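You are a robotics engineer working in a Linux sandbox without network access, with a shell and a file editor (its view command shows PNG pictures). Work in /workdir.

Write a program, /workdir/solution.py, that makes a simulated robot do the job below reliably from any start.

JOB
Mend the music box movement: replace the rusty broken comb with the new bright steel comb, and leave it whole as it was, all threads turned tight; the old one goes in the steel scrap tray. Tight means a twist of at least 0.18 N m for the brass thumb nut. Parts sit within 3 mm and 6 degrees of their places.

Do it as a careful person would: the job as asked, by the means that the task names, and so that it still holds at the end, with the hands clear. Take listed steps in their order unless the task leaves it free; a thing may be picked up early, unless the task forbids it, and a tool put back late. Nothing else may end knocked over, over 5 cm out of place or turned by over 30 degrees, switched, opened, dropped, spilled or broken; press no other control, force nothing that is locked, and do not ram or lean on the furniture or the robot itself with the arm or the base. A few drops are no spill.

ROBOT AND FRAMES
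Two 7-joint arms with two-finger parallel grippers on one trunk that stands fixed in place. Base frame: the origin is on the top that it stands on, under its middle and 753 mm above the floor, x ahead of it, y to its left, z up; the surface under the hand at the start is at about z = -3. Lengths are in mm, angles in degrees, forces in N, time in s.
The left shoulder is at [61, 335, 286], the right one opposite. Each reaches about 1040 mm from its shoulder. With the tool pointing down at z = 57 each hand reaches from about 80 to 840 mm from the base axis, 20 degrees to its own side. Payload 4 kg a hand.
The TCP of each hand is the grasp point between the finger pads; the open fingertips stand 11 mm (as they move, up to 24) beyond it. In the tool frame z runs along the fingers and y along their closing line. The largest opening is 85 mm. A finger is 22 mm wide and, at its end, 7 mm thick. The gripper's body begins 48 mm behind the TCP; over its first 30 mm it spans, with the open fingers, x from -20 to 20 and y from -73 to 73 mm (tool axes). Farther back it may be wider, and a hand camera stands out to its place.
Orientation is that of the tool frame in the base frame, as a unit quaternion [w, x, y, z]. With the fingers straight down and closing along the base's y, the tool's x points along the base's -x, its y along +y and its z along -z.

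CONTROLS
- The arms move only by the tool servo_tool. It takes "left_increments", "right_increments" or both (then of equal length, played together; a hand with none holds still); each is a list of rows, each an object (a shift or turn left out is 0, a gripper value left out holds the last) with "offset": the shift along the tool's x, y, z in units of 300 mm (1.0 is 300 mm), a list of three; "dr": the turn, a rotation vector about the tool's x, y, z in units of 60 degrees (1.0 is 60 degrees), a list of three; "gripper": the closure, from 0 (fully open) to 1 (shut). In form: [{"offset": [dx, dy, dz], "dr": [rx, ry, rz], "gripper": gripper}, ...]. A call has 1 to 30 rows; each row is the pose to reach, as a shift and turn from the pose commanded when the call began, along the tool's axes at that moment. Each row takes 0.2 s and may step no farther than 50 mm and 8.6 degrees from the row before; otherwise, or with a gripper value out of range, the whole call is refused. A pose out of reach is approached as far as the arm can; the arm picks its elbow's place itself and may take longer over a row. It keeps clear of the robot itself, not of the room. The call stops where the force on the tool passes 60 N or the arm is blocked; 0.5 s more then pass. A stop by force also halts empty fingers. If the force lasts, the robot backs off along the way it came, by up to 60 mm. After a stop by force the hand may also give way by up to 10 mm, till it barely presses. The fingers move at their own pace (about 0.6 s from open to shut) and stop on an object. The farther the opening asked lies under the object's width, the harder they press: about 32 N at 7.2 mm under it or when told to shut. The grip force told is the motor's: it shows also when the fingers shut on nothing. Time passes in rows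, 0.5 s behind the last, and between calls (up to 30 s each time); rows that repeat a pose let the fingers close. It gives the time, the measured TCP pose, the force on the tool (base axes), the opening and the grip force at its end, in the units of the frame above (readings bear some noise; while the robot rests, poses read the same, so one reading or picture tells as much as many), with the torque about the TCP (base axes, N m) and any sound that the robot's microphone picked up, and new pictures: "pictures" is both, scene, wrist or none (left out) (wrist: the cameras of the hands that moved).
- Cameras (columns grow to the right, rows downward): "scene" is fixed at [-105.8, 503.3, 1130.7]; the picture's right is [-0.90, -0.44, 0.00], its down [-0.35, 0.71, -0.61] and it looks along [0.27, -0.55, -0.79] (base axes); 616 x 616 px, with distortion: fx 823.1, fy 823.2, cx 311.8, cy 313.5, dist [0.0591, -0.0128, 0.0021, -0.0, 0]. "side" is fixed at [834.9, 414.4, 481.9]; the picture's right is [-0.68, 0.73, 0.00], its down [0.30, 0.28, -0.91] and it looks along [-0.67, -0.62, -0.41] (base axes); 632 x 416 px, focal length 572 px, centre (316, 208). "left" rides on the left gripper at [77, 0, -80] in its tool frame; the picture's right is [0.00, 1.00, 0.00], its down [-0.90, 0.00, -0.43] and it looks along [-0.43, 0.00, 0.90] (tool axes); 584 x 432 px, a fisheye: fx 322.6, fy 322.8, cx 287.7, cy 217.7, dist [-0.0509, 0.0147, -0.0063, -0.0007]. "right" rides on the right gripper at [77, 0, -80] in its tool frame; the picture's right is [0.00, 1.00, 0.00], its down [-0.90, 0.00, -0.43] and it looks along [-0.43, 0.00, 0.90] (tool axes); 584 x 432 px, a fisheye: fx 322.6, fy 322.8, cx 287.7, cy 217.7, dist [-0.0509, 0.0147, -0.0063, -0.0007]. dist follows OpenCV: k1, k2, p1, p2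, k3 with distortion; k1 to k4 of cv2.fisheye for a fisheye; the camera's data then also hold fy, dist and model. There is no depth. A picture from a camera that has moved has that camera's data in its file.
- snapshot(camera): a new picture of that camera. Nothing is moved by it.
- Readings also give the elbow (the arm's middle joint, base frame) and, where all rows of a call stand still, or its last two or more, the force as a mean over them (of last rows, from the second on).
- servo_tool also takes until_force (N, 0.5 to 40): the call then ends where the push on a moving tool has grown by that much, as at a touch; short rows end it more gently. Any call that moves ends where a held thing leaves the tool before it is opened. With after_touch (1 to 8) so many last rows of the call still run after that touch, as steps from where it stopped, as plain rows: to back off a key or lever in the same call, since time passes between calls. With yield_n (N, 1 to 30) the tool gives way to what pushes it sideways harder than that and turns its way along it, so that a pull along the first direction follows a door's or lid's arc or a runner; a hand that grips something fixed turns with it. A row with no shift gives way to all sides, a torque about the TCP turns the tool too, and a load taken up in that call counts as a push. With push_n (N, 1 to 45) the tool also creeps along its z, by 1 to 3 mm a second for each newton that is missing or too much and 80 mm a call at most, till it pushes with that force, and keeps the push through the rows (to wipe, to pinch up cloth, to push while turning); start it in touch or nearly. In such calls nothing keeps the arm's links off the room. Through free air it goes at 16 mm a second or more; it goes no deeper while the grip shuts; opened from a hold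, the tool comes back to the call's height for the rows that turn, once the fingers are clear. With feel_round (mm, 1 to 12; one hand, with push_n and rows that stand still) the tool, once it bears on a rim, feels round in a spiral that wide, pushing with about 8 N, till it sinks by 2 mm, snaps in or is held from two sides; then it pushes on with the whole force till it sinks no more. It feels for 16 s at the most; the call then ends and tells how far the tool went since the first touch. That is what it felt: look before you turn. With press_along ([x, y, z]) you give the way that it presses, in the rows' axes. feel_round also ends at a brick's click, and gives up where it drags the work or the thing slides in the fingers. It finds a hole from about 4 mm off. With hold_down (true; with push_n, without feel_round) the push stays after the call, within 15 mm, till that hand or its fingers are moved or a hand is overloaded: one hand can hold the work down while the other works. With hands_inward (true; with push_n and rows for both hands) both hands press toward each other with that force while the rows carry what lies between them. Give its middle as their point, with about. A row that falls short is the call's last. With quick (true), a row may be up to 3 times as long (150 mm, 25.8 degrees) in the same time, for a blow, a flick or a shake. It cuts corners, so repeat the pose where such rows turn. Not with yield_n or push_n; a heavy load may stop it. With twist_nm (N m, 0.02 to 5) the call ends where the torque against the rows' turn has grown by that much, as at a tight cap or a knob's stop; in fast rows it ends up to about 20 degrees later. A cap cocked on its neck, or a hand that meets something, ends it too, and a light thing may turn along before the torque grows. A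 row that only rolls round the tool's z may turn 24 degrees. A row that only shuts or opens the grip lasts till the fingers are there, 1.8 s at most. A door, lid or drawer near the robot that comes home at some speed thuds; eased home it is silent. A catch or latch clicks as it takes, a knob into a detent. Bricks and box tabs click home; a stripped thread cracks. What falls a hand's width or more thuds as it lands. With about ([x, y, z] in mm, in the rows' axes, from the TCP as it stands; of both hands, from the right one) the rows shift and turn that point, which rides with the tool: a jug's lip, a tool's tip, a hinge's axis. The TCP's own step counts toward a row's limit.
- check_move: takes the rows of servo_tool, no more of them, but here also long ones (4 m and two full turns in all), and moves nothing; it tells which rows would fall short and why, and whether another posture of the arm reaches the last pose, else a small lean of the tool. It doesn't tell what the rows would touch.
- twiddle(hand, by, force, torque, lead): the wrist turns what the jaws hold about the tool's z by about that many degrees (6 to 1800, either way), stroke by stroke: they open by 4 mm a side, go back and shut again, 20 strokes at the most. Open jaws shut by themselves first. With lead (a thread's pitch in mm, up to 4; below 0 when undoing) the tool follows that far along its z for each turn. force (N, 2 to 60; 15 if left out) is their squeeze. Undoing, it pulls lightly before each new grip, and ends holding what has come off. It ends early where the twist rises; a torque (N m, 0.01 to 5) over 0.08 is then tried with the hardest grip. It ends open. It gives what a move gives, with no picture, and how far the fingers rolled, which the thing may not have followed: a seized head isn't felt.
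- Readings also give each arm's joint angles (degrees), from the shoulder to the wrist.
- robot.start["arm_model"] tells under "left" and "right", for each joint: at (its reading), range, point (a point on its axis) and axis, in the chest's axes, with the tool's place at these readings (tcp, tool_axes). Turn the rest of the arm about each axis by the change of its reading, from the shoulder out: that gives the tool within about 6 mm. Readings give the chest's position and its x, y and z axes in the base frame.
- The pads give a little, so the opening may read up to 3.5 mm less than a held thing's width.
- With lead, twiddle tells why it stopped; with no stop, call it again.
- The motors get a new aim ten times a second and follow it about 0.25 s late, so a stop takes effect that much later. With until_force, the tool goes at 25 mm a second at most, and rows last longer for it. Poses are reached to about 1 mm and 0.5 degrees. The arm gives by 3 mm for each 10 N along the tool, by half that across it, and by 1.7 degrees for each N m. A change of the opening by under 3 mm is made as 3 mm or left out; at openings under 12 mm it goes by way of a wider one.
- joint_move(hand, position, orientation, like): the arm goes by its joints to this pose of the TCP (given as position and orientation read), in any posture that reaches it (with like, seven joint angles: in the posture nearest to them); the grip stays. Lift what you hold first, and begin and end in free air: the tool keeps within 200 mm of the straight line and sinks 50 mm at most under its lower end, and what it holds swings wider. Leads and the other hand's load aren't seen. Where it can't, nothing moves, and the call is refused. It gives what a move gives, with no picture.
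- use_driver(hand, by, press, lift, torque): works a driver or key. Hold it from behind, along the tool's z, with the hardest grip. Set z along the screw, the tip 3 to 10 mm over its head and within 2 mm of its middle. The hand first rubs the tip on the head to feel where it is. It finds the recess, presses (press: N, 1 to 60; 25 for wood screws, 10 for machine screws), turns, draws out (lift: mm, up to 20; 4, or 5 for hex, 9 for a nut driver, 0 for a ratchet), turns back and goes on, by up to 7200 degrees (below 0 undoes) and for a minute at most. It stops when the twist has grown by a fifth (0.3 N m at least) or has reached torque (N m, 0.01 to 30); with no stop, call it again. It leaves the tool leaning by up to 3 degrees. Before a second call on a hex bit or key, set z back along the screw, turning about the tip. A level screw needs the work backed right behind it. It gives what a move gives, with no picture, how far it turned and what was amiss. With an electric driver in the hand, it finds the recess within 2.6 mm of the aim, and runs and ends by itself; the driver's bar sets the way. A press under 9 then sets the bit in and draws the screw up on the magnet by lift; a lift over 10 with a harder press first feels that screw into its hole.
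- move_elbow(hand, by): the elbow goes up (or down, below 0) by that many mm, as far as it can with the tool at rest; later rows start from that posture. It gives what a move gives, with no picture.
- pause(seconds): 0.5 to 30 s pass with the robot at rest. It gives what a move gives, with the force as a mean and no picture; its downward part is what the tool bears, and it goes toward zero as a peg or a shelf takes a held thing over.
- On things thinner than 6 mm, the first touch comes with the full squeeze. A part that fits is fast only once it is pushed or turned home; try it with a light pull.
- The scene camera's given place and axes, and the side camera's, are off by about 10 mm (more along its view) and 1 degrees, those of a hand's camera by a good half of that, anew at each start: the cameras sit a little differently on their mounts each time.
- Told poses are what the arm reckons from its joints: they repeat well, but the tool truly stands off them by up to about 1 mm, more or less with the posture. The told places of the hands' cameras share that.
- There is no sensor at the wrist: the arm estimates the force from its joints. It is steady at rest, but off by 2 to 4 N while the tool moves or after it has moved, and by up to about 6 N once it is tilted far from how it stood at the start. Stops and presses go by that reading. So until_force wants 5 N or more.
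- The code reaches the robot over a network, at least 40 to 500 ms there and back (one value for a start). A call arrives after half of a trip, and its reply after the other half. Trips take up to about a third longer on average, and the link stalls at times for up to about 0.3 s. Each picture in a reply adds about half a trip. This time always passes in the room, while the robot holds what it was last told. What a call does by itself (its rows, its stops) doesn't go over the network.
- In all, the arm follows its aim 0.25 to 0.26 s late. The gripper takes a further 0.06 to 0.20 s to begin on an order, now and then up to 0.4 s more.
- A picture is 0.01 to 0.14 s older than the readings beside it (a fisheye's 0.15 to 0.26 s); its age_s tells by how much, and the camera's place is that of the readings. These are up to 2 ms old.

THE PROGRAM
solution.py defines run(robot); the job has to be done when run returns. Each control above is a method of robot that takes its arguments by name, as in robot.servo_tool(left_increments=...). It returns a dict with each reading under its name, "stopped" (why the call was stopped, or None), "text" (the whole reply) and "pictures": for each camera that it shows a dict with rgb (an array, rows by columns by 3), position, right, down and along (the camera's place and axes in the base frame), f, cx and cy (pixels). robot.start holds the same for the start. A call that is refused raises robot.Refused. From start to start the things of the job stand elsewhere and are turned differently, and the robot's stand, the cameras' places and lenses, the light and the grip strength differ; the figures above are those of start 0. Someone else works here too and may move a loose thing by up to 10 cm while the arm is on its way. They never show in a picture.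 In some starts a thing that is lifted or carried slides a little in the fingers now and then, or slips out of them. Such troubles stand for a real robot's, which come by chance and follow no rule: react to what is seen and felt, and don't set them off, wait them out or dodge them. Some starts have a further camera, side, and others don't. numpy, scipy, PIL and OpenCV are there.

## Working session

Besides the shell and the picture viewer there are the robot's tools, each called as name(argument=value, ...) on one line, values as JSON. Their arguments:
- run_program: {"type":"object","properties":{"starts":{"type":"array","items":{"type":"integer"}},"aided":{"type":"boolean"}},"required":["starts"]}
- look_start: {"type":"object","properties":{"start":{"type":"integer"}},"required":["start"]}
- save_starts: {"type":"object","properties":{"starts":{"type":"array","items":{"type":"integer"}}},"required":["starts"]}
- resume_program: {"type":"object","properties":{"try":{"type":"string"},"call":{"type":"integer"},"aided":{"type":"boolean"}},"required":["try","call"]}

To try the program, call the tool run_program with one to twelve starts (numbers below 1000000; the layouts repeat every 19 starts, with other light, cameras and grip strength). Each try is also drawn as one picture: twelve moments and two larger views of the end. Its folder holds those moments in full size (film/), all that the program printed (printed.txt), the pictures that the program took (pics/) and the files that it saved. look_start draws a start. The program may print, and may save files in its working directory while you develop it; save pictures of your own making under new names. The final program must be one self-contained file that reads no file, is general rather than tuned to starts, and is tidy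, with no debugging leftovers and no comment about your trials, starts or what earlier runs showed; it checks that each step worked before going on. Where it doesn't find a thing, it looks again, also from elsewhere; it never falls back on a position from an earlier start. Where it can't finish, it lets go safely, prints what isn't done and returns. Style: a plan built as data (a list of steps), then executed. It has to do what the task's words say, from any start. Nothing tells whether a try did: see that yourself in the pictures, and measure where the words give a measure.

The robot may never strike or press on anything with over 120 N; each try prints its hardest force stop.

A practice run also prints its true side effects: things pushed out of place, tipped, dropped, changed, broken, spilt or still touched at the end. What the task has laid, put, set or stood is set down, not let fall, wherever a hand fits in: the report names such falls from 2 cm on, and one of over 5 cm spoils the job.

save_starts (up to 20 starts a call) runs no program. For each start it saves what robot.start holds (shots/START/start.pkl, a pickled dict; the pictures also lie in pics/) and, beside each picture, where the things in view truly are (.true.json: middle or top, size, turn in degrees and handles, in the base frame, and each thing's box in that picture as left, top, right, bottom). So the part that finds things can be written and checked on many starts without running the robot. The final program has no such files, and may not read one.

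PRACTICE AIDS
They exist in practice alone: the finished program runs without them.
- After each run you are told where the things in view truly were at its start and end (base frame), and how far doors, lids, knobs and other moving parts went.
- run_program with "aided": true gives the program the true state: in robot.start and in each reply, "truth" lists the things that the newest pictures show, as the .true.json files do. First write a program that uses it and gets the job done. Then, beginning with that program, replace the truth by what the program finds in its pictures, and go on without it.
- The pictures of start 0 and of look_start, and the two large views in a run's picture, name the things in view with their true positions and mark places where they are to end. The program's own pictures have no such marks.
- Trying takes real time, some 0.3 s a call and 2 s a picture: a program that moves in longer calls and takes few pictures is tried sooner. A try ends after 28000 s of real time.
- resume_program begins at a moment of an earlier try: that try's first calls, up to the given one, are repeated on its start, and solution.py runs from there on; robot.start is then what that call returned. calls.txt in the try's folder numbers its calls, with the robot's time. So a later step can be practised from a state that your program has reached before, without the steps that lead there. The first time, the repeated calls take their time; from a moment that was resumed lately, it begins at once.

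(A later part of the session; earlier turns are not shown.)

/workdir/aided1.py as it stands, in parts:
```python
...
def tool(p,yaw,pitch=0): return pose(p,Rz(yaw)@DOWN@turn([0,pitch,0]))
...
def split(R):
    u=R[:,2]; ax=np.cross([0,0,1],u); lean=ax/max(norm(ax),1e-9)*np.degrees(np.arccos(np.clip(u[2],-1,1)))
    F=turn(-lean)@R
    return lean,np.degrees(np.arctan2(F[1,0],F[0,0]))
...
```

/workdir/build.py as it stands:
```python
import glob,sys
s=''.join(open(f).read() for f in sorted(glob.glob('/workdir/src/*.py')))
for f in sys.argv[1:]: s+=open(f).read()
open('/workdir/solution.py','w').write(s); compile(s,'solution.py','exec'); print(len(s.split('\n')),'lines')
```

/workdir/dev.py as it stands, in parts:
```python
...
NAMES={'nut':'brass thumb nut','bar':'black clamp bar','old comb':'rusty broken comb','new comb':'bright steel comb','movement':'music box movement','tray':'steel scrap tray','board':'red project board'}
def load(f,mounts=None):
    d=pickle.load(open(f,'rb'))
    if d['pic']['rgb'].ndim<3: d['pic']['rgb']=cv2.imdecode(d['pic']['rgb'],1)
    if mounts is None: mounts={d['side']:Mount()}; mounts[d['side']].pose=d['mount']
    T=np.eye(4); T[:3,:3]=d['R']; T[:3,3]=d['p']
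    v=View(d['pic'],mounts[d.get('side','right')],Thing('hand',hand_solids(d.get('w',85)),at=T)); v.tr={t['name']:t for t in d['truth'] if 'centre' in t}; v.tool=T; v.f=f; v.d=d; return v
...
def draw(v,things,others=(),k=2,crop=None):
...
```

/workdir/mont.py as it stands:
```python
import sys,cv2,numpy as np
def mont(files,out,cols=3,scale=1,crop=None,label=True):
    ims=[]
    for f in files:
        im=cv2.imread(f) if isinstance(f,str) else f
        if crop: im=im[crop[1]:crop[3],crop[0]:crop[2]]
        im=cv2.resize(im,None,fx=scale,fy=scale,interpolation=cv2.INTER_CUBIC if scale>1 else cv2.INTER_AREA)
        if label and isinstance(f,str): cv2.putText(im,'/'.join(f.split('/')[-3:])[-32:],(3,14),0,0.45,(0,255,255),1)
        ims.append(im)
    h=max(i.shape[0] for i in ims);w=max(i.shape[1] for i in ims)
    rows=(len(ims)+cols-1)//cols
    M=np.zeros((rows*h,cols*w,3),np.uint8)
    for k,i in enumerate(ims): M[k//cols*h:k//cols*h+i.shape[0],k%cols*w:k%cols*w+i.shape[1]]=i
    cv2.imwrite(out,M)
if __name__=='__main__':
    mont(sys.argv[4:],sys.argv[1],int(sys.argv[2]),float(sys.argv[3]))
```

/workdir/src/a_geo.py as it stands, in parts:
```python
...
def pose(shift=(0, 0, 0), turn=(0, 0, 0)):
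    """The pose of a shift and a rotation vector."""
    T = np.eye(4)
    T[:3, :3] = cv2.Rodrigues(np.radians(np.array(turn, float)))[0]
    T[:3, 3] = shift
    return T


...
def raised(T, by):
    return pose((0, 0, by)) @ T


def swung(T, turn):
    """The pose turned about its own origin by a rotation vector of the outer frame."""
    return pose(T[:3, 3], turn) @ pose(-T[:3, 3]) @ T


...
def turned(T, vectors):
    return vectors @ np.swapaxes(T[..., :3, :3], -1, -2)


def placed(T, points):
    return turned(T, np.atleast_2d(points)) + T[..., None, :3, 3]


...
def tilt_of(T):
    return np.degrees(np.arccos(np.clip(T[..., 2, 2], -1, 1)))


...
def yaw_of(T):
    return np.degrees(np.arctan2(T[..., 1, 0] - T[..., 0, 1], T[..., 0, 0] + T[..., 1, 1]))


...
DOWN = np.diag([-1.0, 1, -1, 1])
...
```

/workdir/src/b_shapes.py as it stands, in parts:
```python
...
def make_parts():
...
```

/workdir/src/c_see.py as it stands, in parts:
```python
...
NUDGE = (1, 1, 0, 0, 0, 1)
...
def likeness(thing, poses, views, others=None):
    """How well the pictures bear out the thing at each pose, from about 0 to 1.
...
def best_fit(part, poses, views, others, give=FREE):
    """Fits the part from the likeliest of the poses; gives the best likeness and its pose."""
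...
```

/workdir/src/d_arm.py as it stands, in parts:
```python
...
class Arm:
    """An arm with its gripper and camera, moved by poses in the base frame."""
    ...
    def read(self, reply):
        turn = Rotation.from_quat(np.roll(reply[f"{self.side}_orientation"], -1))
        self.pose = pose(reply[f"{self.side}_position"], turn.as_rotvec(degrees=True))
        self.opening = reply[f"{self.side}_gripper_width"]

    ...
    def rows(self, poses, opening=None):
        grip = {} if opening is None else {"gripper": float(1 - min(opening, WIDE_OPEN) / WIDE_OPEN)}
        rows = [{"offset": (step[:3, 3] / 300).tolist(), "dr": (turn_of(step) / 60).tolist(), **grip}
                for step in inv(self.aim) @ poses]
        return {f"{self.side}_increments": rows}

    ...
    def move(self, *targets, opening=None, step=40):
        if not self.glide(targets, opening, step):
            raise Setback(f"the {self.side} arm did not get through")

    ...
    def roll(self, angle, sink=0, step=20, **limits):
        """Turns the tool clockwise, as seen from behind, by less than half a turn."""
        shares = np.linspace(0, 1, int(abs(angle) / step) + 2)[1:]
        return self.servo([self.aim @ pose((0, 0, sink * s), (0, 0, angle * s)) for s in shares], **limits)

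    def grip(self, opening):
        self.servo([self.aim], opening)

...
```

```bash
cd /workdir && ls shots | head -30; ls shots/3 shots/3/pics; python - <<'E'
import cv2,glob
from mont import mont
import inspect; print(inspect.getsource(mont))
E
```

```text
0
1
10
11
12
13
14
15
16
17
18
2
3
4
5
6
7
8
9
shots/3:
pics
start.pkl

shots/3/pics:
000_left.json
000_left.png
000_left.true.json
000_right.json
000_right.png
000_right.true.json
000_scene.json
000_scene.png
000_scene.true.json
000_side.json
000_side.png
000_side.true.json
def mont(files,out,cols=3,scale=1,crop=None,label=True):
    ims=[]
    for f in files:
        im=cv2.imread(f) if isinstance(f,str) else f
        if crop: im=im[crop[1]:crop[3],crop[0]:crop[2]]
        im=cv2.resize(im,None,fx=scale,fy=scale,interpolation=cv2.INTER_CUBIC if scale>1 else cv2.INTER_AREA)
        if label and isinstance(f,str): cv2.putText(im,'/'.join(f.split('/')[-3:])[-32:],(3,14),0,0.45,(0,255,255),1)
        ims.append(im)
    h=max(i.shape[0] for i in ims);w=max(i.shape[1] for i in ims)
    rows=(len(ims)+cols-1)//cols
    M=np.zeros((rows*h,cols*w,3),np.uint8)
    for k,i in enumerate(ims): M[k//cols*h:k//cols*h+i.shape[0],k%cols*w:k%cols*w+i.shape[1]]=i
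    cv2.imwrite(out,M)
```

```bash
cd /workdir && ls runs/013_start3 | grep -v pkl; ls runs/013_start3/film | head -30; grep ' l #' runs/013_start3/log.txt | cut -c1-150 | sed -n '1,3p;$p'
```

```text
calls.txt
film
film.png
log.txt
pics
printed.txt
solution.py
00_0s.png
01_25s.png
02_52s.png
03_69s.png
04_92s.png
05_114s.png
06_142s.png
07_170s.png
08_211s.png
09_252s.png
10_318s.png
11_354s.png
   1.6    . l #1 [330.3 112.2 340. ] y0 t0 F [-0.4  1.1 -0.1] w 85.2 J [  1   8 -44  94   6  80 135] 
   5.9    . l #3 [339.9 420.4 350. ] y90 t0 F [-0.6  0.1 -0.2] w 85.2 J [-30  -2 -12 101   0  81 109] like 
 259.4    . l #161 [297.9 119.1 299.2] y90 t0 F [-0.9 -0.1  1.1] w 85.2 J [  0   5 -44 104   4  72  44] 
 317.7    . l #193 [342.8 418.1 351.3] y90 t0 F [-1.   0.   0.4] w 85.2 J [-13  -2   4 100   0  82 107] 
```

View /workdir/runs/013_start3/film/11_354s.png

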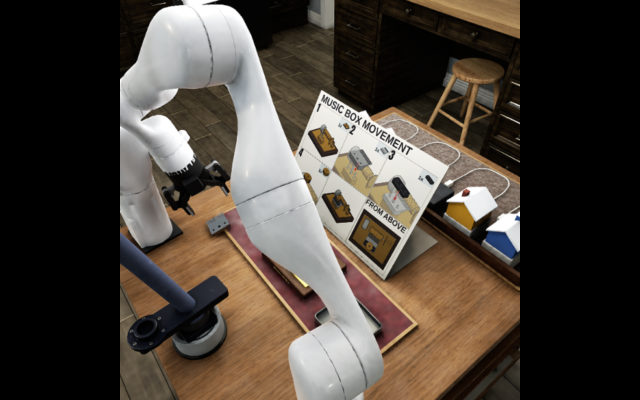

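```bash
cd /workdir && python - <<'E'
import pickle,numpy as np
np.set_printoptions(suppress=True,precision=2)
s=pickle.load(open('shots/3/start.pkl','rb'))
for j in s['arm_model']['left']['joints'] if 'joints' in s['arm_model']['left'] else s['arm_model']['left'].items(): print(j)
import json,glob
for n in range(19):
    T=json.load(open(f'shots/{n}/pics/000_scene.true.json'))
    T=T if isinstance(T,list) else T.get('things',T)
    print(n,[(t['name'].split()[-1][:5],[int(v) for v in t.get('centre',t.get('top'))][:2],int(t.get('yaw',0))) for t in T if t['name'] in ('bright steel comb','steel scrap tray','music box movement')], len(T))
E
```

```text
('at', [-1.06, 20.49, -39.34, 85.9, 13.08, 78.33, 140.82])
('range', [[-175.0, 175.0], [-126.0, 126.0], [-175.0, 175.0], [2.0, 145.0], [-175.0, 175.0], [-117.0, 117.0], [-175.0, 175.0]])
('point', [[60.0, 330.0, -128.3], [59.9, 335.4, 0.0], [133.4, 343.1, 197.1], [203.3, 339.5, 395.6], [357.9, 205.6, 354.7], [438.2, 140.0, 333.2], [437.9, 139.9, 165.7]])
('axis', [[0.0, 0.0, -1.0], [-0.0186, 0.9998, 0.0], [0.3499, 0.0065, 0.9367], [0.5794, 0.7843, -0.2219], [0.7592, -0.6184, -0.203], [0.6314, 0.7754, -0.0004], [-0.0008, 0.0002, -1.0]])
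('slides', [False, False, False, False, False, False, False])
('tcp', [437.8, 139.9, 23.7])
('tool_axes', [[-1.0, -0.0004, 0.0008], [-0.0004, 1.0, 0.0002], [-0.0008, 0.0002, -1.0]])
0 [('movem', [262, -36], -100), ('comb', [273, 111], 93), ('tray', [209, -219], -100)] 16
1 [('movem', [261, -45], -97), ('comb', [191, 127], 104), ('tray', [219, -232], -97), ('tray', [219, -232], -97)] 14
2 [('movem', [284, -36], -93), ('comb', [255, 127], -154), ('tray', [253, -224], -93), ('tray', [253, -224], -93)] 15
3 [('movem', [273, -13], -95), ('comb', [194, 235], -15), ('tray', [235, -200], -95), ('tray', [235, -200], -95)] 15
4 [('movem', [267, -51], -100), ('comb', [218, 176], -34), ('tray', [215, -235], -100), ('tray', [215, -235], -100)] 16
5 [('movem', [299, -1], -91), ('comb', [203, 188], -19), ('tray', [275, -191], -91), ('tray', [275, -191], -91)] 13
6 [('movem', [240, 6], -85), ('comb', [164, 227], 146), ('tray', [236, -185], -85), ('tray', [236, -185], -85)] 13
7 [('movem', [218, -5], -105), ('comb', [151, 171], -170), ('tray', [150, -184], -105), ('tray', [150, -184], -105)] 15
8 [('movem', [289, 10], -85), ('comb', [156, 179], 66), ('tray', [286, -181], -85), ('tray', [286, -181], -85)] 14
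9 [('movem', [299, 17], -86), ('comb', [281, 180], 165), ('tray', [292, -174], -86), ('tray', [292, -174], -86)] 14
10 [('movem', [293, 25], -87), ('comb', [192, 244], 106), ('tray', [283, -166], -87), ('tray', [283, -166], -87)] 14
11 [('movem', [232, -17], -103), ('comb', [271, 154], -121), ('tray', [170, -198], -103)] 16
12 [('movem', [258, 15], -75), ('comb', [148, 209], -18), ('tray', [287, -173], -75), ('tray', [287, -173], -75)] 15
13 [('movem', [260, -16], -91), ('comb', [162, 196], -139), ('tray', [237, -205], -91), ('tray', [237, -205], -91)] 16
14 [('movem', [291, 25], -90), ('comb', [194, 222], 113), ('tray', [273, -165], -90), ('tray', [273, -165], -90)] 13
15 [('movem', [250, -21], -94), ('comb', [161, 218], -72), ('tray', [217, -209], -94), ('tray', [217, -209], -94)] 16
16 [('movem', [249, -21], -102), ('comb', [257, 182], -108), ('tray', [189, -202], -102)] 16
17 [('movem', [275, -58], -100), ('comb', [206, 106], -87), ('tray', [221, -241], -100), ('tray', [221, -241], -100)] 14
18 [('movem', [214, -5], -103), ('comb', [154, 180], -42), ('tray', [152, -185], -103)] 16
```

```bash
cd /workdir && grep -h "other arm" runs/*/log.txt | grep check | head -3 | cut -c1-220; python - <<'E'
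import glob,re
from mont import mont
d={}
for f in sorted(glob.glob('runs/*/film/01_*.png')): d[int(re.search(r'start(\d+)',f)[1])]=f
print(sorted(d))
mont([d[k] for k in sorted(d)],'pics/m.png',cols=5,scale=0.6,crop=(120,0,520,400),label=False)
E
```

```text
[0, 1, 2, 3, 4, 6, 7, 8, 9, 10, 11, 12, 14, 16, 17]
```

View /workdir/pics/m.png

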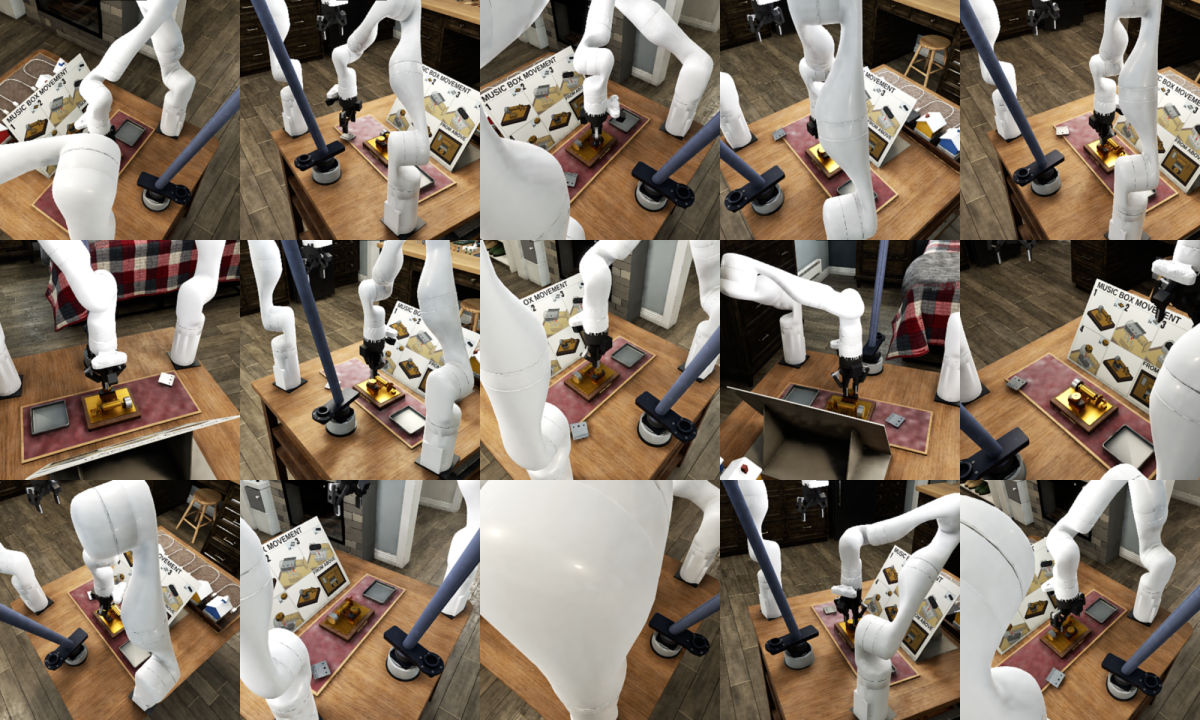

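```bash
cd /workdir && grep -E 'turn_nut \[ *[0-9]|carry_out' runs/013_start1/log.txt | tail -34 | cut -c1-150; cat runs/013_start1/printed.txt | head
```

```text
 546.1 turn_nut [175] twist 0.000 drag 0.0  nut -120.0 mv -94.0 (0s)
 556.2 turn_nut [175] twist 0.000 drag -0.1  nut 59.0 mv -94.0 (0s)
 565.0 turn_nut [175] twist 0.000 drag -0.1  nut -120.0 mv -94.0 (0s)
 574.0 turn_nut [175] twist 0.000 drag 0.4  nut 60.0 mv -95.0 (0s)
 583.1 turn_nut [175] twist 0.000 drag -0.3  nut -120.0 mv -94.0 (0s)
 592.4 turn_nut [175] twist 0.000 drag 0.5  nut 60.0 mv -95.0 (0s)
 592.4 carry_out ==== tighten_nut () #315
 616.1 turn_nut [14.   1.5] twist 0.060 drag 0.1 [0.2, 0.21, 0.2, 0.15, 0.14, 0.14] nut 46.0 mv -95.0 (0s)
 631.3 turn_nut [14.   1.5] twist 0.153 drag 0.1 [-0.01, 0.1, 0.05, -0.1, -0.12, -0.1] nut 32.0 mv -95.0 (0s)
 646.4 turn_nut [6.  1.6] twist 0.143 drag 0.1 [0.23, 0.03, 0.07, -0.03, -0.04, -0.03] nut 26.0 mv -95.0 (0s)
 661.4 turn_nut [6.  1.6] twist 0.213 drag 0.0 [0.12, 0.07, 0.03, -0.14, -0.13, -0.15] nut 21.0 mv -95.0 (0s)
 675.7 turn_nut [6.  1.6] twist 0.140 drag 0.0 [0.07, 0.04, 0.06, -0.08, -0.08, -0.09] nut 20.0 mv -95.0 (0s)
 690.7 turn_nut [14.   1.6] twist 0.100 drag -0.0 [0.14, 0.14, 0.09, 0.01, 0.04, 0.02] nut 20.0 mv -95.0 (0s)
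 705.9 turn_nut [14.   1.6] twist -0.043 drag -0.0 [-0.11, -0.02, -0.09, -0.03, -0.03, -0.03] nut 20.0 mv -95.0 (0s)
 721.3 turn_nut [14.   1.6] twist 0.230 drag 0.1 [0.31, 0.25, 0.27, 0.06, 0.05, 0.03] nut 19.0 mv -95.0 (0s)
 739.6 turn_nut [6.  1.6] twist 0.210 drag 0.0 [0.24, 0.13, 0.17, -0.02, -0.03, -0.04] nut 18.0 mv -95.0 (0s)
 754.3 turn_nut [6.  1.6] twist 0.183 drag 0.1 [0.17, 0.17, 0.15, -0.02, -0.03, -0.01] nut 18.0 mv -95.0 (0s)
 768.6 turn_nut [6.  1.7] twist 0.153 drag 0.0 [0.2, 0.14, 0.11, 0.0, 0.0, -0.01] nut 18.0 mv -95.0 (0s)
 783.5 turn_nut [6.  1.7] twist 0.020 drag 0.1 [-0.02, 0.1, 0.05, 0.01, 0.02, 0.04] nut 18.0 mv -95.0 (0s)
 799.9 turn_nut [14.   1.7] twist 0.143 drag -0.1 [0.12, 0.06, 0.04, -0.07, -0.07, -0.07] nut 17.0 mv -95.0 (0s)
 814.6 turn_nut [6.  1.7] twist 0.210 drag 0.1 [0.28, 0.21, 0.17, 0.0, 0.02, 0.01] nut 16.0 mv -95.0 (0s)
 829.5 turn_nut [6.  1.7] twist 0.193 drag -0.0 [0.23, 0.04, 0.16, -0.05, -0.05, -0.05] nut 15.0 mv -95.0 (0s)
 843.9 turn_nut [6.  1.7] twist 0.137 drag 0.1 [0.18, 0.13, 0.13, 0.01, 0.0, 0.02] nut 15.0 mv -95.0 (0s)
 859.1 turn_nut [14.   1.7] twist 0.047 drag 0.0 [0.08, -0.01, 0.0, -0.02, -0.02, -0.03] nut 15.0 mv -96.0 (0s)
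 873.9 turn_nut [14.   1.7] twist -0.063 drag 0.1 [-0.17, -0.13, -0.19, -0.1, -0.11, -0.09] nut 15.0 mv -96.0 (0s)
 889.0 turn_nut [14.   1.7] twist 0.223 drag 0.0 [0.07, -0.01, 0.14, -0.15, -0.16, -0.16] nut 14.0 mv -96.0 (0s)
 903.7 turn_nut [6.  1.8] twist 0.027 drag 0.2 [0.21, -0.01, -0.06, 0.03, 0.01, 0.02] nut 13.0 mv -96.0 (0s)
 918.4 turn_nut [14.   1.8] twist 0.003 drag 0.0 [0.02, -0.15, 0.02, -0.05, -0.03, -0.04] nut 13.0 mv -96.0 (0s)
 934.4 turn_nut [14.   1.8] twist 0.147 drag -0.0 [0.14, 0.09, 0.2, -0.01, -0.02, 0.02] nut 13.0 mv -96.0 (0s)
 949.4 turn_nut [6.  1.8] twist 0.213 drag 0.0 [0.08, 0.09, 0.12, -0.11, -0.12, -0.12] nut 12.0 mv -96.0 (0s)
 964.1 turn_nut [6.  1.9] twist 0.213 drag 0.0 [0.08, 0.22, 0.23, -0.04, -0.04, -0.03] nut 12.0 mv -96.0 (0s)
 979.0 turn_nut [6.  1.9] twist 0.260 drag 0.1 [0.25, 0.22, 0.31, -0.01, 0.0, 0.01] nut 11.0 mv -96.0 (0s)
 979.0 carry_out ==== straighten () #620
 982.5 carry_out ==== withdraw () #623
The comb is replaced and the nut is tight.
```

```bash
cd /workdir && awk '$1>361 && $1<384' runs/013_start0/log.txt | cut -c1-200 | head -30; grep -n -B4 -A3 '60 N' runs/013_start0/log.txt | cut -c1-260 | head -20
```

```text
 362.9    . l #214 [287.9 113.3 129.7] y85 t0 F [ 0.8 -1.2 -0.9] w 85.2 J [ 18  20 -32 125  17  39  33] 
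 366.5    . l #215 [287.5 114.   57. ] y-176 t0 F [-0.6 -0.5  0.3] w 64.4 J [ 40  28  -4 130   5  23 -53] 
 366.5    . look 50
 367.8    . l #217 [289.2 113.4  45.5] y-176 t0 F [ 0.  -0.7  1.5] w 64.4 J [ 40  30  -4 130   6  20 -53] 
 368.6    . l #218 [288.8 112.1  45.7] y-176 t0 F [ 0.5 -1.2  0.3] w 64.4 J [ 41  30  -4 131   6  19 -53] 
 370.7    . l #219 [288.4 111.7  28.7] y-176 t0 F [ 0.2 -1.4  3.8] w 64.4 J [ 41  33  -3 131   6  16 -54] until_force 
 372.3    . l #220 [289.2 109.7  33.4] y-176 t1 F [-0.7  0.2  6.4] w 0.0 J [ 42  32  -3 131   6  16 -54] stopped in row 1 (left hand): the held thing left the tool; the commanded pose is now the measu
 374.1    . l #221 [289.2 109.8  33.8] y-176 t1 F [-1.1 -0.4  1.4] w 64.0 J [ 41  32  -3 131   6  16 -54] 
 374.1 SETBACK in take the fingers missed the new comb
 375.5    . l #222 [289.2 109.8  33.8] y-176 t1 F [-1.1 -0.3  1.3] w 69.9 J [ 41  32  -3 131   6  16 -54] 
 377.5    . l #223 [289.2 110.2 128.7] y-176 t1 F [-0.4 -1.8  0.3] w 69.9 J [ 39  17  -6 126   3  36 -51] 
 379.6    . l #224 [289.1 112.2  86.8] y145 t0 F [ 0.4 -1.3  0.2] w 85.2 J [ 33  24 -13 128  10  29 -20] 
 379.6    . look 51
 382.0    . l #226 [289.  111.8  87.3] y85 t0 F [ 1.7 -1.7  0.4] w 85.2 J [ 20  27 -30 127  25  32  25] 
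 382.0    . look 52
 382.0 recognise new comb v51-52 0.89 new comb at[328.3  87.   11.3] y-153 t0 ERR[1.3 1.  1.3] y2 (t0) (0s)
 383.9    . l #228 [288.9 112.  128.7] y86 t0 F [ 0.1 -0.2 -0.7] w 85.2 J [ 15  21 -35 124  19  39  31] 
216- 301.2    . l #170 [233.1 -30.   84.8] y172 t0 F [ 1.1 -1.   1. ] w 64.4 J [ 63  31  -1 113   0  36 -57] 
217- 302.0    . l #171 [232.5 -29.   85.7] y172 t0 F [ 0.7 -1.5  0.4] w 64.4 J [ 63  30  -1 113   0  36 -57] 
218- 304.0    . l #172 [232.9 -29.3  66.6] y172 t0 F [ 0.9 -0.1  2. ] w 64.4 J [ 64  33  -1 114   1  33 -57] until_force 
219- 305.8    . l #173 [233.  -29.6  66.6] y172 t0 F [0.8 0.2 1.3] w 52.0 J [ 64  33  -1 114   1  32 -57] 
220: 307.4    . l #174 [233.6 -30.9  79.5] y172 t0 F [-0.2 -0.5  4.9] w 36.8 J [ 64  31  -1 114   1  35 -57] stopped in row 4 (left hand): the force on the tool passed its limit at 60 N (the readings are from after the stop); the commanded pose is now the meas
221- 307.4 SETBACK in draw_off the old comb slipped out of the fingers
222- 309.0    . l #175 [233.6 -30.9  79.5] y172 t0 F [ 0.3 -2.   0.5] w 43.6 J [ 64  31  -1 114   1  35 -57] 
223- 310.2    . l #176 [232.9 -30.1 127.4] y172 t0 F [ 0.9 -1.5 -1. ] w 43.6 J [ 64  26  -1 111   1  43 -57] 
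```

```bash
cd /workdir && grep '#220' runs/013_start0/log.txt | cut -c100-500; python - <<'E'
from dev import *
ims=[]
for i in (49,50,51):
    v=load(f'runs/013_start0/v{i:03d}.pkl'); print(i,v.tr['bright steel comb'], v.tr['red project board']['centre'])
    p=make_parts()[3]; p.pose=v.d['poses']['new comb']; print(likeness(p,p.pose,[v],[]), best_fit(p,[p.pose],[v],[],NUDGE)[0])
    ims.append(draw(v,[p],k=1))
mont(ims,'pics/m.png',cols=3,scale=0.8)
E
```

```text
 -54] stopped in row 1 (left hand): the held thing left the tool; the commanded pose is now the measured one
49 {'name': 'bright steel comb', 'centre': [273.0, 112.0, 10.0], 'size': [52.0, 49.0, 11.0], 'yaw': 93.0, 'tilt': 0, 'foot_top_z': [5.0, 16.0]} [262.0, -35.0, 1.0]
0.8172280618642438 0.8185593925324848
50 {'name': 'bright steel comb', 'centre': [314.0, 83.0, 10.0], 'size': [52.0, 49.0, 11.0], 'yaw': 94.0, 'tilt': 0, 'foot_top_z': [5.0, 16.0]} [262.0, -35.0, 1.0]
0.5927047153663791 0.8788687083634036
51 {'name': 'bright steel comb', 'centre': [327.0, 86.0, 10.0], 'size': [52.0, 49.0, 11.0], 'yaw': 115.0, 'tilt': 0, 'foot_top_z': [5.0, 16.0]} [262.0, -35.0, 1.0]
-0.05885106040391857 0
```

View /workdir/pics/m.png

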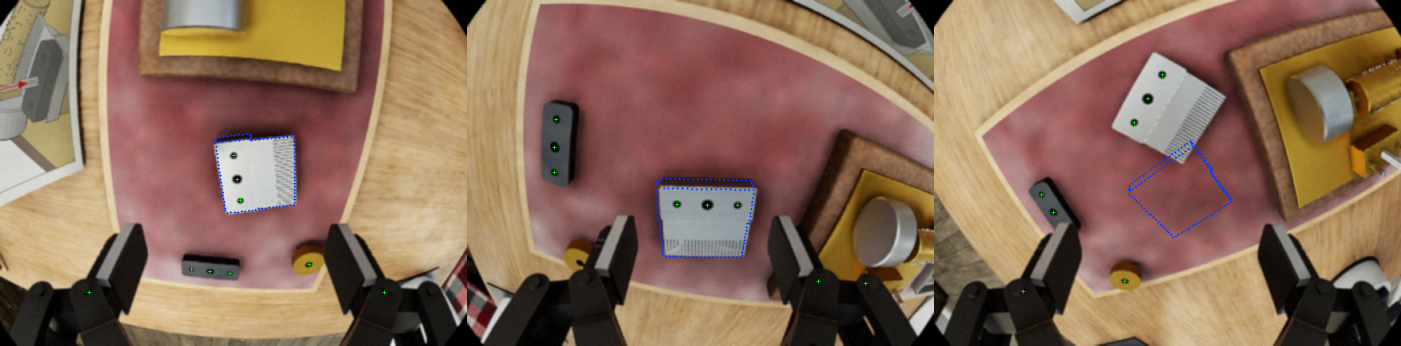

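```bash
cd /workdir && sed -n '313,322p' runs/013_start1/calls.txt | cut -c1-100; grep -E '#3(1[5-9]|2[0-9]) ' runs/013_start1/log.txt | cut -c1-130
cat > x1.py <<'E'

def run(robot):
    arm = Arm(robot, "right")
    def tz(r): return r["right_ft_torque"][2]
    def truth():
        T = {t['name']: t for t in robot.snapshot(camera="right")["truth"]}
        return T['brass thumb nut']['yaw'], T['music box movement']['yaw']
    def series(n):
        out = []
        for _ in range(n):
            r = robot.check_move(right_increments=[{}])
            if "right_ft_torque" not in r: r = robot.pause(seconds=0.5)
            out.append((r["time_s"], tz(r), r["right_contact_force"][2]))
        return np.array(out)
    np.set_printoptions(precision=2, suppress=True, linewidth=200)
    arm.roll(-87)
    for k, (angle, press, lim) in enumerate([(10,1.5,.3)]*7 + [(14,1.5,.4),(14,1.5,.5),(14,1.5,.6),(14,1.5,.3),(14,1.5,.2),(14,0,2),(14,0,2),(14,3,2),(14,3,2)]):
        arm.grip(0)
        if press: arm.move(raised(arm.aim, -press))
        s0 = series(3)
        shares = np.linspace(0, 1, int(abs(angle) / 2) + 2)[1:]
        y0 = yaw_of(arm.pose @ DOWN); start = arm.aim
        poses = [arm.aim @ pose((0, 0, 0), (0, 0, angle * s)) for s in shares]
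        r = robot.servo_tool(**arm.rows(poses), twist_nm=lim); arm.read(r); arm.aim = arm.pose if r["stopped"] else poses[-1]
        s1 = series(8)
        rolled = y0 - yaw_of(arm.pose @ DOWN)
        arm.grip(38); s2 = series(1)
        print(k, angle, press, lim, 'STOP' if r["stopped"] else '-', 'rolled %.1f' % rolled, 'g', r["right_grip_force"], 'Fz %.1f' % s0[:,2].mean(), 'pre', s0[:,1], 'end', tz(r), 'dt %.1f' % (s1[-1,0]-r['time_s']), s1[:,1], 'open', s2[:,1], truth())
        if k == 4: print(r["stopped"])
        arm.move(raised(start, press))
E
python build.py x1.py
```

```text
313 590.9 s servo_tool
314 592.4 s servo_tool
315 592.7 s snapshot
316 594.3 s servo_tool
317 597.5 s servo_tool
318 597.8 s snapshot
319 601.1 s servo_tool
320 602.5 s servo_tool
321 603.5 s servo_tool
322 605.4 s servo_tool
 594.3    . r #316 [230.8 -42.3 129. ] y172 t0 F [-0.7 -0.7 -1.9] w 38.4 J [108  32  69 124 -40  51 -22] 
 597.5    . r #317 [230.6 -41.3 123.9] y-100 t0 F [ 0.6 -3.5  0.2] w 38.4 J [ 92  23  43 123 -24  42  47] 
 601.1    . r #319 [231.5 -41.3  93.3] y-100 t0 F [-0.8  0.1  0.7] w 38.4 J [ 89  28  40 125 -30  37  52] until_force 
 602.5    . r #320 [231.2 -41.1  93.5] y-100 t0 F [-1.2  0.6  0.1] w 25.2 J [ 89  27  40 125 -30  37  52] 
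 603.5    . r #321 [231.2 -41.1  93.5] y-100 t0 F [-1.4 -0.4  5.2] w 25.2 J [ 89  27  40 125 -30  37  52] 
 605.4    . r #322 [231.3 -41.1  93.5] y-114 t0 F [-2.3 -2.2  4.6] w 25.2 J [ 91  28  43 126 -32  38  41] 
 611.1    . r #326 [231.4 -41.   93.4] y-114 t0 F [-0.1 -0.6 -0.9] w 38.4 J [ 91  28  43 125 -32  38  40] 
1355 lines
```

```bash
cd /workdir && sed -i 's/    arm.roll(-87)/    arm.roll(-60)/' x1.py && python build.py x1.py
```

```text
1355 lines
```

resume_program(try="013_start1", call=319, aided=true)

```text
start 1: the program ran to its end; ended at 1036 s after 479 calls; force stops 0; side effects: none; picture: runs/014_start1/film.png
truly, at the start (base frame, mm): music box movement middle [261.0, -45.0, 42.0], turned -97.0 degrees; bright steel comb middle [191.0, 127.0, 10.0], turned 104.0 degrees; black clamp bar middle [231.0, -42.0, 60.0], turned -97.0 degrees; brass thumb nut middle [231.0, -42.0, 72.0], turned -97.0 degrees; rusty broken comb middle [245.0, -43.0, 50.0], turned -97.0 degrees; steel scrap tray top [219.0, -232.0, 9.0], turned -97.0 degrees; yellow model bakery middle [633.0, -262.0, 66.0], turned 82.0 degrees; music box movement leaflet middle [482.0, -87.0, 129.0], turned -97.0 degrees; blue model chapel middle [618.0, -374.0, 78.0], turned 82.0 degrees; black light hub middle [655.0, -101.0, 31.0], turned 82.0 degrees; steel scrap tray middle [219.0, -232.0, 14.0], turned -97.0 degrees; red project board middle [261.0, -45.0, 1.0], turned -97.0 degrees; brown project board middle [760.0, -116.0, 16.0], turned 82.0 degrees; green model mill middle [692.0, 171.0, 71.0], turned 82.0 degrees
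truly, at the end (base frame, mm): music box movement middle [261.0, -44.0, 42.0], turned -97.0 degrees; bright steel comb middle [245.0, -42.0, 50.0], turned -97.0 degrees; black clamp bar middle [232.0, -41.0, 60.0], turned -97.0 degrees; brass thumb nut middle [232.0, -40.0, 72.0], turned 15.0 degrees; rusty broken comb middle [219.0, -232.0, 14.0], turned 174.0 degrees; steel scrap tray top [219.0, -231.0, 9.0], turned -97.0 degrees; red project board middle [261.0, -44.0, 1.0], turned -97.0 degrees; steel scrap tray middle [219.0, -231.0, 14.0], turned -97.0 degrees; music box movement leaflet middle [482.0, -87.0, 129.0], turned -97.0 degrees; cabin roof middle [182.0, -306.0, -170.0], turned 172.0 degrees; grey project board middle [402.0, -281.0, -195.0], turned 172.0 degrees; black light hub middle [655.0, -101.0, 31.0], turned 82.0 degrees; cabin base middle [394.0, -342.0, -186.0], turned 172.0 degrees
dt 13.4 [-0.11 -0.14 -0.19 -0.18 -0.17 -0.13 -0.14 -0.16] open [-0.06] (56.0, -95.0)
1 10 1.5 0.3 - rolled 9.8 g 31.9 Fz 3.0 pre [-0.06 -0.06 -0.04] end 0.21 dt 13.0 [0.15 0.13 0.07 0.1  0.07 0.12 0.08 0.06] open [0.07] (46.0, -95.0)
2 10 1.5 0.3 - rolled 9.2 g 31.8 Fz 2.6 pre [0.01 0.01 0.02] end 0.24 dt 13.4 [ 0.13  0.03  0.02  0.    0.05  0.07 -0.02  0.06] open [-0.03] (36.0, -95.0)
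3 10 1.5 0.3 STOP rolled 3.0 g 32.0 Fz 3.2 pre [-0.03 -0.02 -0.03] end -0.01 dt 13.1 [-0.02  0.08 -0.01  0.11  0.03  0.03  0.06  0.05] open [-0.04] (32.0, -95.0)
4 10 1.5 0.3 STOP rolled 1.1 g 32.4 Fz 3.0 pre [0.12 0.24 0.12] end 0.18 dt 13.0 [0.2  0.15 0.11 0.21 0.21 0.17 0.16 0.19] open [0.06] (29.0, -95.0)
stopped in row 3 (right hand): the torque grew by the amount asked; the commanded pose is now the measured one
5 10 1.5 0.3 STOP rolled 1.2 g 32.3 Fz 4.8 pre [0.07 0.15 0.07] end 0.04 dt 13.2 [0.05 0.1  0.2  0.12 0.13 0.15 0.16 0.1 ] open [0.14] (27.0, -95.0)
6 10 1.5 0.3 STOP rolled 1.1 g 31.9 Fz 2.1 pre [0.17 0.   0.05] end -0.04 dt 13.3 [0.03 0.03 0.05 0.02 0.05 0.1  0.15 0.13] open [0.08] (27.0, -95.0)
7 14 1.5 0.4 STOP rolled 1.5 g 32.0 Fz 7.1 pre [-0.08 -0.06 -0.09] end -0.1 dt 12.9 [ 0.01  0.02  0.04 -0.02  0.05  0.14  0.17  0.01] open [0.08] (27.0, -95.0)
8 14 1.5 0.5 STOP rolled 5.7 g 32.2 Fz 4.6 pre [ 0.06  0.01 -0.01] end -0.05 dt 13.2 [-0.01  0.02 -0.04  0.08  0.06  0.08  0.1   0.07] open [-0.04] (23.0, -95.0)
9 14 1.5 0.6 - rolled 12.8 g 31.7 Fz 3.8 pre [0.01 0.01 0.01] end 0.27 dt 13.3 [ 0.07 -0.02 -0.05  0.07 -0.03  0.   -0.01 -0.02] open [-0.18] (21.0, -95.0)
10 14 1.5 0.3 STOP rolled 5.6 g 31.9 Fz 4.6 pre [-0.31 -0.3  -0.3 ] end -0.17 dt 13.2 [-0.08 -0.08 -0.06 -0.04 -0.02 -0.09 -0.03 -0.01] open [0.01] (22.0, -95.0)
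11 14 1.5 0.2 STOP rolled 5.3 g 31.7 Fz 0.4 pre [0.06 0.03 0.06] end -0.07 dt 13.0 [0.1  0.1  0.13 0.21 0.2  0.11 0.13 0.19] open [0.18] (23.0, -95.0)
12 14 0 2 - rolled 13.2 g 32.1 Fz 0.5 pre [-0.11 -0.07 -0.16] end 0.49 dt 13.2 [0.15 0.11 0.29 0.07 0.1  0.27 0.2  0.08] open [-0.03] (17.0, -97.0)
13 14 0 2 - rolled 13.2 g 31.9 Fz -0.2 pre [-0.08 -0.1  -0.04] end 0.58 dt 13.3 [0.35 0.2  0.23 0.24 0.2  0.24 0.22 0.2 ] open [0.14] (16.0, -97.0)
14 14 3 2 - rolled 13.0 g 32.0 Fz 6.5 pre [-0.02  0.05  0.07] end 0.3 dt 13.2 [0.13 0.09 0.1  0.08 0.01 0.1  0.05 0.  ] open [-0.09] (15.0, -97.0)
15 14 3 2 - rolled 12.9 g 32.2 Fz 7.5 pre [-0.18 -0.17 -0.22] end 0.14 dt 13.2 [-0.05 -0.11 -0.06 -0.05 -0.1  -0.07 -0.15 -0.06] open [-0.19] (15.0, -97.0)
```

```bash
cd /workdir && cat > x1.py <<'E'

def run(robot):
    arm = Arm(robot, "right")
    def truth():
        T = {t['name']: t for t in robot.snapshot(camera="right")["truth"]}
        return T['brass thumb nut']['yaw'], T['music box movement']['yaw']
    def roll(angle, step, still):
        shares = list(np.linspace(0, 1, int(abs(angle) / step) + 2)[1:]) + [1] * still
        poses = [arm.aim @ pose((0, 0, 0), (0, 0, angle * s)) for s in shares]
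        r = robot.servo_tool(**arm.rows(poses)); arm.read(r); arm.aim = poses[-1]
        roll.r = r
        return r["right_ft_torque"][2]
    out = open('x.txt', 'w')
    arm.roll(80); arm.grip(22); arm.roll(-160); arm.grip(38); arm.roll(60)
    for k in range(30):
        step, still = [(3, 0), (3, 2), (7, 0), (7, 2)][k % 4]
        A = roll(14, step, still)
        arm.grip(0); arm.move(raised(arm.aim, -1.5))
        B = roll(14, step, still)
        if k == 1: print(roll.r["text"], file=out)
        arm.grip(38); arm.move(raised(arm.aim, 1.5))
        D = roll(14, step, still)
        print(k, step, still, A, B, D, '%.2f' % (B - (A + D) / 2), truth(), file=out, flush=True)
        arm.roll(-42)
E
python build.py x1.py
```

```text
1349 lines
```

resume_program(try="013_start1", call=319, aided=true)

```text
start 1: the program ran to its end; ended at 975 s after 275 calls; force stops 0; side effects: none; picture: runs/015_start1/film.png
truly, at the start (base frame, mm): music box movement middle [261.0, -45.0, 42.0], turned -97.0 degrees; bright steel comb middle [191.0, 127.0, 10.0], turned 104.0 degrees; black clamp bar middle [231.0, -42.0, 60.0], turned -97.0 degrees; brass thumb nut middle [231.0, -42.0, 72.0], turned -97.0 degrees; rusty broken comb middle [245.0, -43.0, 50.0], turned -97.0 degrees; steel scrap tray top [219.0, -232.0, 9.0], turned -97.0 degrees; yellow model bakery middle [633.0, -262.0, 66.0], turned 82.0 degrees; music box movement leaflet middle [482.0, -87.0, 129.0], turned -97.0 degrees; blue model chapel middle [618.0, -374.0, 78.0], turned 82.0 degrees; black light hub middle [655.0, -101.0, 31.0], turned 82.0 degrees; steel scrap tray middle [219.0, -232.0, 14.0], turned -97.0 degrees; red project board middle [261.0, -45.0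, 1.0], turned -97.0 degrees; brown project board middle [760.0, -116.0, 16.0], turned 82.0 degrees; green model mill middle [692.0, 171.0, 71.0], turned 82.0 degrees
truly, at the end (base frame, mm): music box movement middle [261.0, -44.0, 42.0], turned -94.0 degrees; bright steel comb middle [245.0, -42.0, 50.0], turned -94.0 degrees; black clamp bar middle [232.0, -42.0, 60.0], turned -94.0 degrees; brass thumb nut middle [231.0, -42.0, 72.0], turned 37.0 degrees; rusty broken comb middle [219.0, -232.0, 14.0], turned 174.0 degrees; steel scrap tray top [219.0, -231.0, 9.0], turned -97.0 degrees; red project board middle [261.0, -44.0, 1.0], turned -97.0 degrees; steel scrap tray middle [219.0, -231.0, 14.0], turned -97.0 degrees; music box movement leaflet middle [482.0, -87.0, 129.0], turned -97.0 degrees; cabin roof middle [182.0, -306.0, -170.0], turned 172.0 degrees; grey project board middle [402.0, -281.0, -195.0], turned 172.0 degrees; black light hub middle [655.0, -101.0, 31.0], turned 82.0 degrees; cabin base middle [394.0, -342.0, -186.0], turned 172.0 degrees
```

```bash
cd /workdir && grep -v '^left\|^chest' runs/015_start1/x.txt | cut -c1-200
```

```text
0 3 0 -0.08 0.08 -0.09 0.16 (-147.0, -94.0)
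time_s: 628.9
right_position: [231.5, -41.6, 93.3]
right_orientation: [0.0, 0.809, 0.588, 0.0]
right_contact_force: [-1.7, -0.9, 2.2]
right_mean force: [-1.83, -0.94, 2.27]
right_ft_torque: [0.45, -0.18, 0.02]
right_gripper_width: 26.8
right_grip_force: 31.6
right_joint angles: [37.6, 27.2, -28.3, 123.7, 22.6, 34.2, -10.2]
right_elbow: [213.9, -219.0, 661.8]
right joints allow a turn about the tool's z of: [240.0, -240.0]
1 3 2 -0.07 0.02 0.06 0.03 (-161.0, -94.0)
2 7 0 -0.05 0.0 0.14 -0.05 (-175.0, -94.0)
3 7 2 0.05 -0.02 -0.1 0.01 (171.0, -94.0)
4 3 0 0.12 0.02 -0.06 -0.01 (157.0, -94.0)
5 3 2 -0.15 -0.07 -0.13 0.07 (139.0, -94.0)
6 7 0 0.03 0.07 -0.1 0.11 (126.0, -94.0)
7 7 2 -0.03 -0.08 0.05 -0.09 (112.0, -94.0)
8 3 0 -0.07 0.14 0.01 0.17 (94.0, -94.0)
9 3 2 -0.02 0.04 -0.08 0.09 (81.0, -94.0)
10 7 0 -0.02 -0.02 -0.03 0.01 (67.0, -94.0)
11 7 2 -0.03 -0.05 0.04 -0.06 (50.0, -94.0)
12 3 0 -0.06 0.02 0.0 0.05 (48.0, -94.0)
13 3 2 0.06 0.11 -0.05 0.11 (48.0, -94.0)
14 7 0 0.0 0.15 0.1 0.10 (48.0, -94.0)
15 7 2 -0.3 -0.02 -0.05 0.15 (48.0, -94.0)
16 3 0 0.06 0.1 0.05 0.05 (48.0, -94.0)
17 3 2 -0.06 0.16 0.04 0.17 (48.0, -94.0)
18 7 0 0.02 -0.06 0.03 -0.08 (48.0, -94.0)
19 7 2 0.11 -0.01 0.11 -0.12 (48.0, -94.0)
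20 3 0 0.0 0.18 -0.08 0.22 (48.0, -94.0)
21 3 2 -0.03 0.09 0.07 0.07 (47.0, -94.0)
22 7 0 -0.03 0.04 0.0 0.06 (47.0, -94.0)
23 7 2 0.11 0.05 0.13 -0.07 (46.0, -94.0)
24 3 0 0.11 -0.01 -0.13 0.00 (45.0, -94.0)
25 3 2 0.17 0.1 0.06 -0.01 (44.0, -94.0)
26 7 0 -0.08 -0.11 -0.04 -0.05 (42.0, -94.0)
27 7 2 0.16 0.18 -0.04 0.12 (40.0, -94.0)
28 3 0 -0.02 0.11 -0.04 0.14 (38.0, -94.0)
29 3 2 -0.06 0.06 -0.08 0.13 (37.0, -94.0)
```

```bash
cd /workdir && cat > t10.py <<'E'
from dev import *
import re,sys
C={'nut':(0,0,7.5),'bar':(0,0,4.5)}
for d in sorted(sum([glob.glob(f'runs/{a}_*') for a in sys.argv[1:]],[])):
    for n in re.findall(r'check_hold v(\d+)',open(d+'/log.txt').read()):
        v=load(f'{d}/v{int(n):03d}.pkl'); p={q.name:q for q in make_parts()}[v.d['load']]; hold=v.d['hold']; tool=v.tool
        p.pose=tool@hold; t=v.tr[NAMES[p.name]]
        bias=placed(v.d['poses']['movement'],(30,0,37))[0]-v.tr[NAMES['movement']]['centre']
        def e(T): return turned(inv(tool),placed(T,C.get(p.name,(13.5,0,5.5)))[0]-t['centre']-bias).round(1)
        s='%s v%s %-8s true t%s | none %s L%.2f'%(d[5:],n,p.name,t.get('tilt'),e(p.pose),likeness(p,p.pose,[v],[]))
        for give in ((.1,.1,.3,.1,.1,.1),(.04,.04,.15,.04,.04,.04)):
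            slid=[tool@pose((0,0,z))@swung(hold,(0,pitch,0)) for z,pitch in product(range(-2,9,1),range(-12,13,3))]
            sc,T=best_fit(p,slid,[v],[],give); s+=' | %s t%.0f L%.2f'%(e(T),tilt_of(T),sc)
        print(s)
E
python t10.py 013 012
```

```text
012_start4 v48 new comb true t1 | none [-0.3  0.8 -0.7] L0.66 | [-0.1  0.6 -0.9] t3 L0.72 | [-0.1  0.7 -1. ] t3 L0.71
012_start4 v52 bar      true t0 | none [-0.   1.1 -1.3] L0.78 | [ 0.2  1.  -1.3] t177 L0.79 | [ 0.2  1.1 -1.2] t177 L0.78
012_start4 v60 nut      true t0 | none [-0.1 -0.9  0.2] L0.71 | [-0.1 -0.9  0.5] t0 L0.72 | [-0.1 -0.9  0.3] t0 L0.72
012_start6 v50 new comb true t1 | none [ 0.3 -0.8  0.8] L0.29 | [ 0.2 -0.7 -1.2] t0 L0.82 | [ 0.3 -0.8 -1.2] t0 L0.81
012_start6 v54 bar      true t1 | none [-0.9 -0.3 -0.4] L0.79 | [-1.  -0.4 -0.7] t180 L0.81 | [-0.9 -0.3 -0.6] t180 L0.80
012_start6 v60 nut      true t0 | none [-0.1 -0.4 -0.5] L0.50 | [-0.1 -0.4 -0.4] t0 L0.50 | [-0.1 -0.4 -0.4] t0 L0.50
013_start0 v56 new comb true t0 | none [-0.1  1.  -0.5] L0.39 | [ 0.1  1.  -0.2] t3 L0.58 | [0.2 1.  0.1] t3 L0.55
013_start0 v60 bar      true t0 | none [-0.   0.3 -2. ] L0.34 | [-0.   0.3 -0. ] t0 L0.83 | [-0.   0.3 -0. ] t0 L0.81
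013_start0 v64 nut      true t0 | none [ 0.9  0.  -3. ] L0.51 | [ 0.5 -0.  -1.1] t3 L0.49 | [ 0.5 -0.  -1. ] t3 L0.48
013_start1 v46 new comb true t1 | none [-0.3  0.4 -2.5] L0.49 | [-0.2  0.5 -0.9] t0 L0.69 | [-0.2  0.4 -1.1] t0 L0.69
013_start1 v50 bar      true t0 | none [ 0.6 -0.9 -0.4] L0.65 | [ 0.6 -0.8 -1.3] t0 L0.71 | [ 0.6 -0.9 -1.3] t0 L0.70
013_start1 v54 nut      true t0 | none [ 1.6  0.1 -2.1] L0.57 | [ 1.2  0.2 -0.2] t3 L0.57 | [ 1.2  0.1 -0.1] t3 L0.56
013_start17 v49 new comb true t1 | none [-0.2 -0.5 -0.5] L0.56 | [ 0.  -0.4 -0.2] t3 L0.67 | [ 0.1 -0.5 -0. ] t3 L0.65
013_start17 v53 bar      true t0 | none [ 0.2 -2.  -0.4] L0.79 | [ 0.2 -2.  -0.7] t0 L0.78 | [ 0.2 -2.  -0.6] t0 L0.78
013_start17 v57 nut      true t0 | none [0.2 1.2 0.7] L0.63 | [0.2 1.2 0.2] t0 L0.65 | [ 0.2  1.2 -0.2] t0 L0.63
013_start7 v46 new comb true t1 | none [-1.5  0.1 -0.1] L0.82 | [-1.5  0.2  0.2] t0 L0.83 | [-1.5  0.1  0.1] t0 L0.82
013_start7 v50 bar      true t0 | none [-0.5  0.4  1.6] L0.64 | [-0.8  0.3  0.7] t3 L0.76 | [-0.8  0.3  0.7] t3 L0.76
013_start7 v56 nut      true t1 | none [0.1 0.1 0.2] L0.68 | [-0.4  0.   1.9] t3 L0.69 | [-0.3  0.1  2.2] t3 L0.66
013_start8 v49 new comb true t1 | none [ 0.7 -1.4 -0.9] L0.61 | [ 0.9 -1.4 -1.3] t3 L0.70 | [ 0.9 -1.4 -1.3] t3 L0.69
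013_start8 v56 bar      true t0 | none [ 1.7 -1.2 -1.8] L0.83 | [ 1.4 -1.2 -1.2] t3 L0.83 | [ 1.4 -1.2 -1. ] t3 L0.84
013_start8 v60 nut      true t0 | none [ 2.2 -0.4  0.1] L0.02 | [ 1.8 -0.3 -0.9] t3 L0.58 | [ 1.8 -0.4 -0.9] t3 L0.59
```

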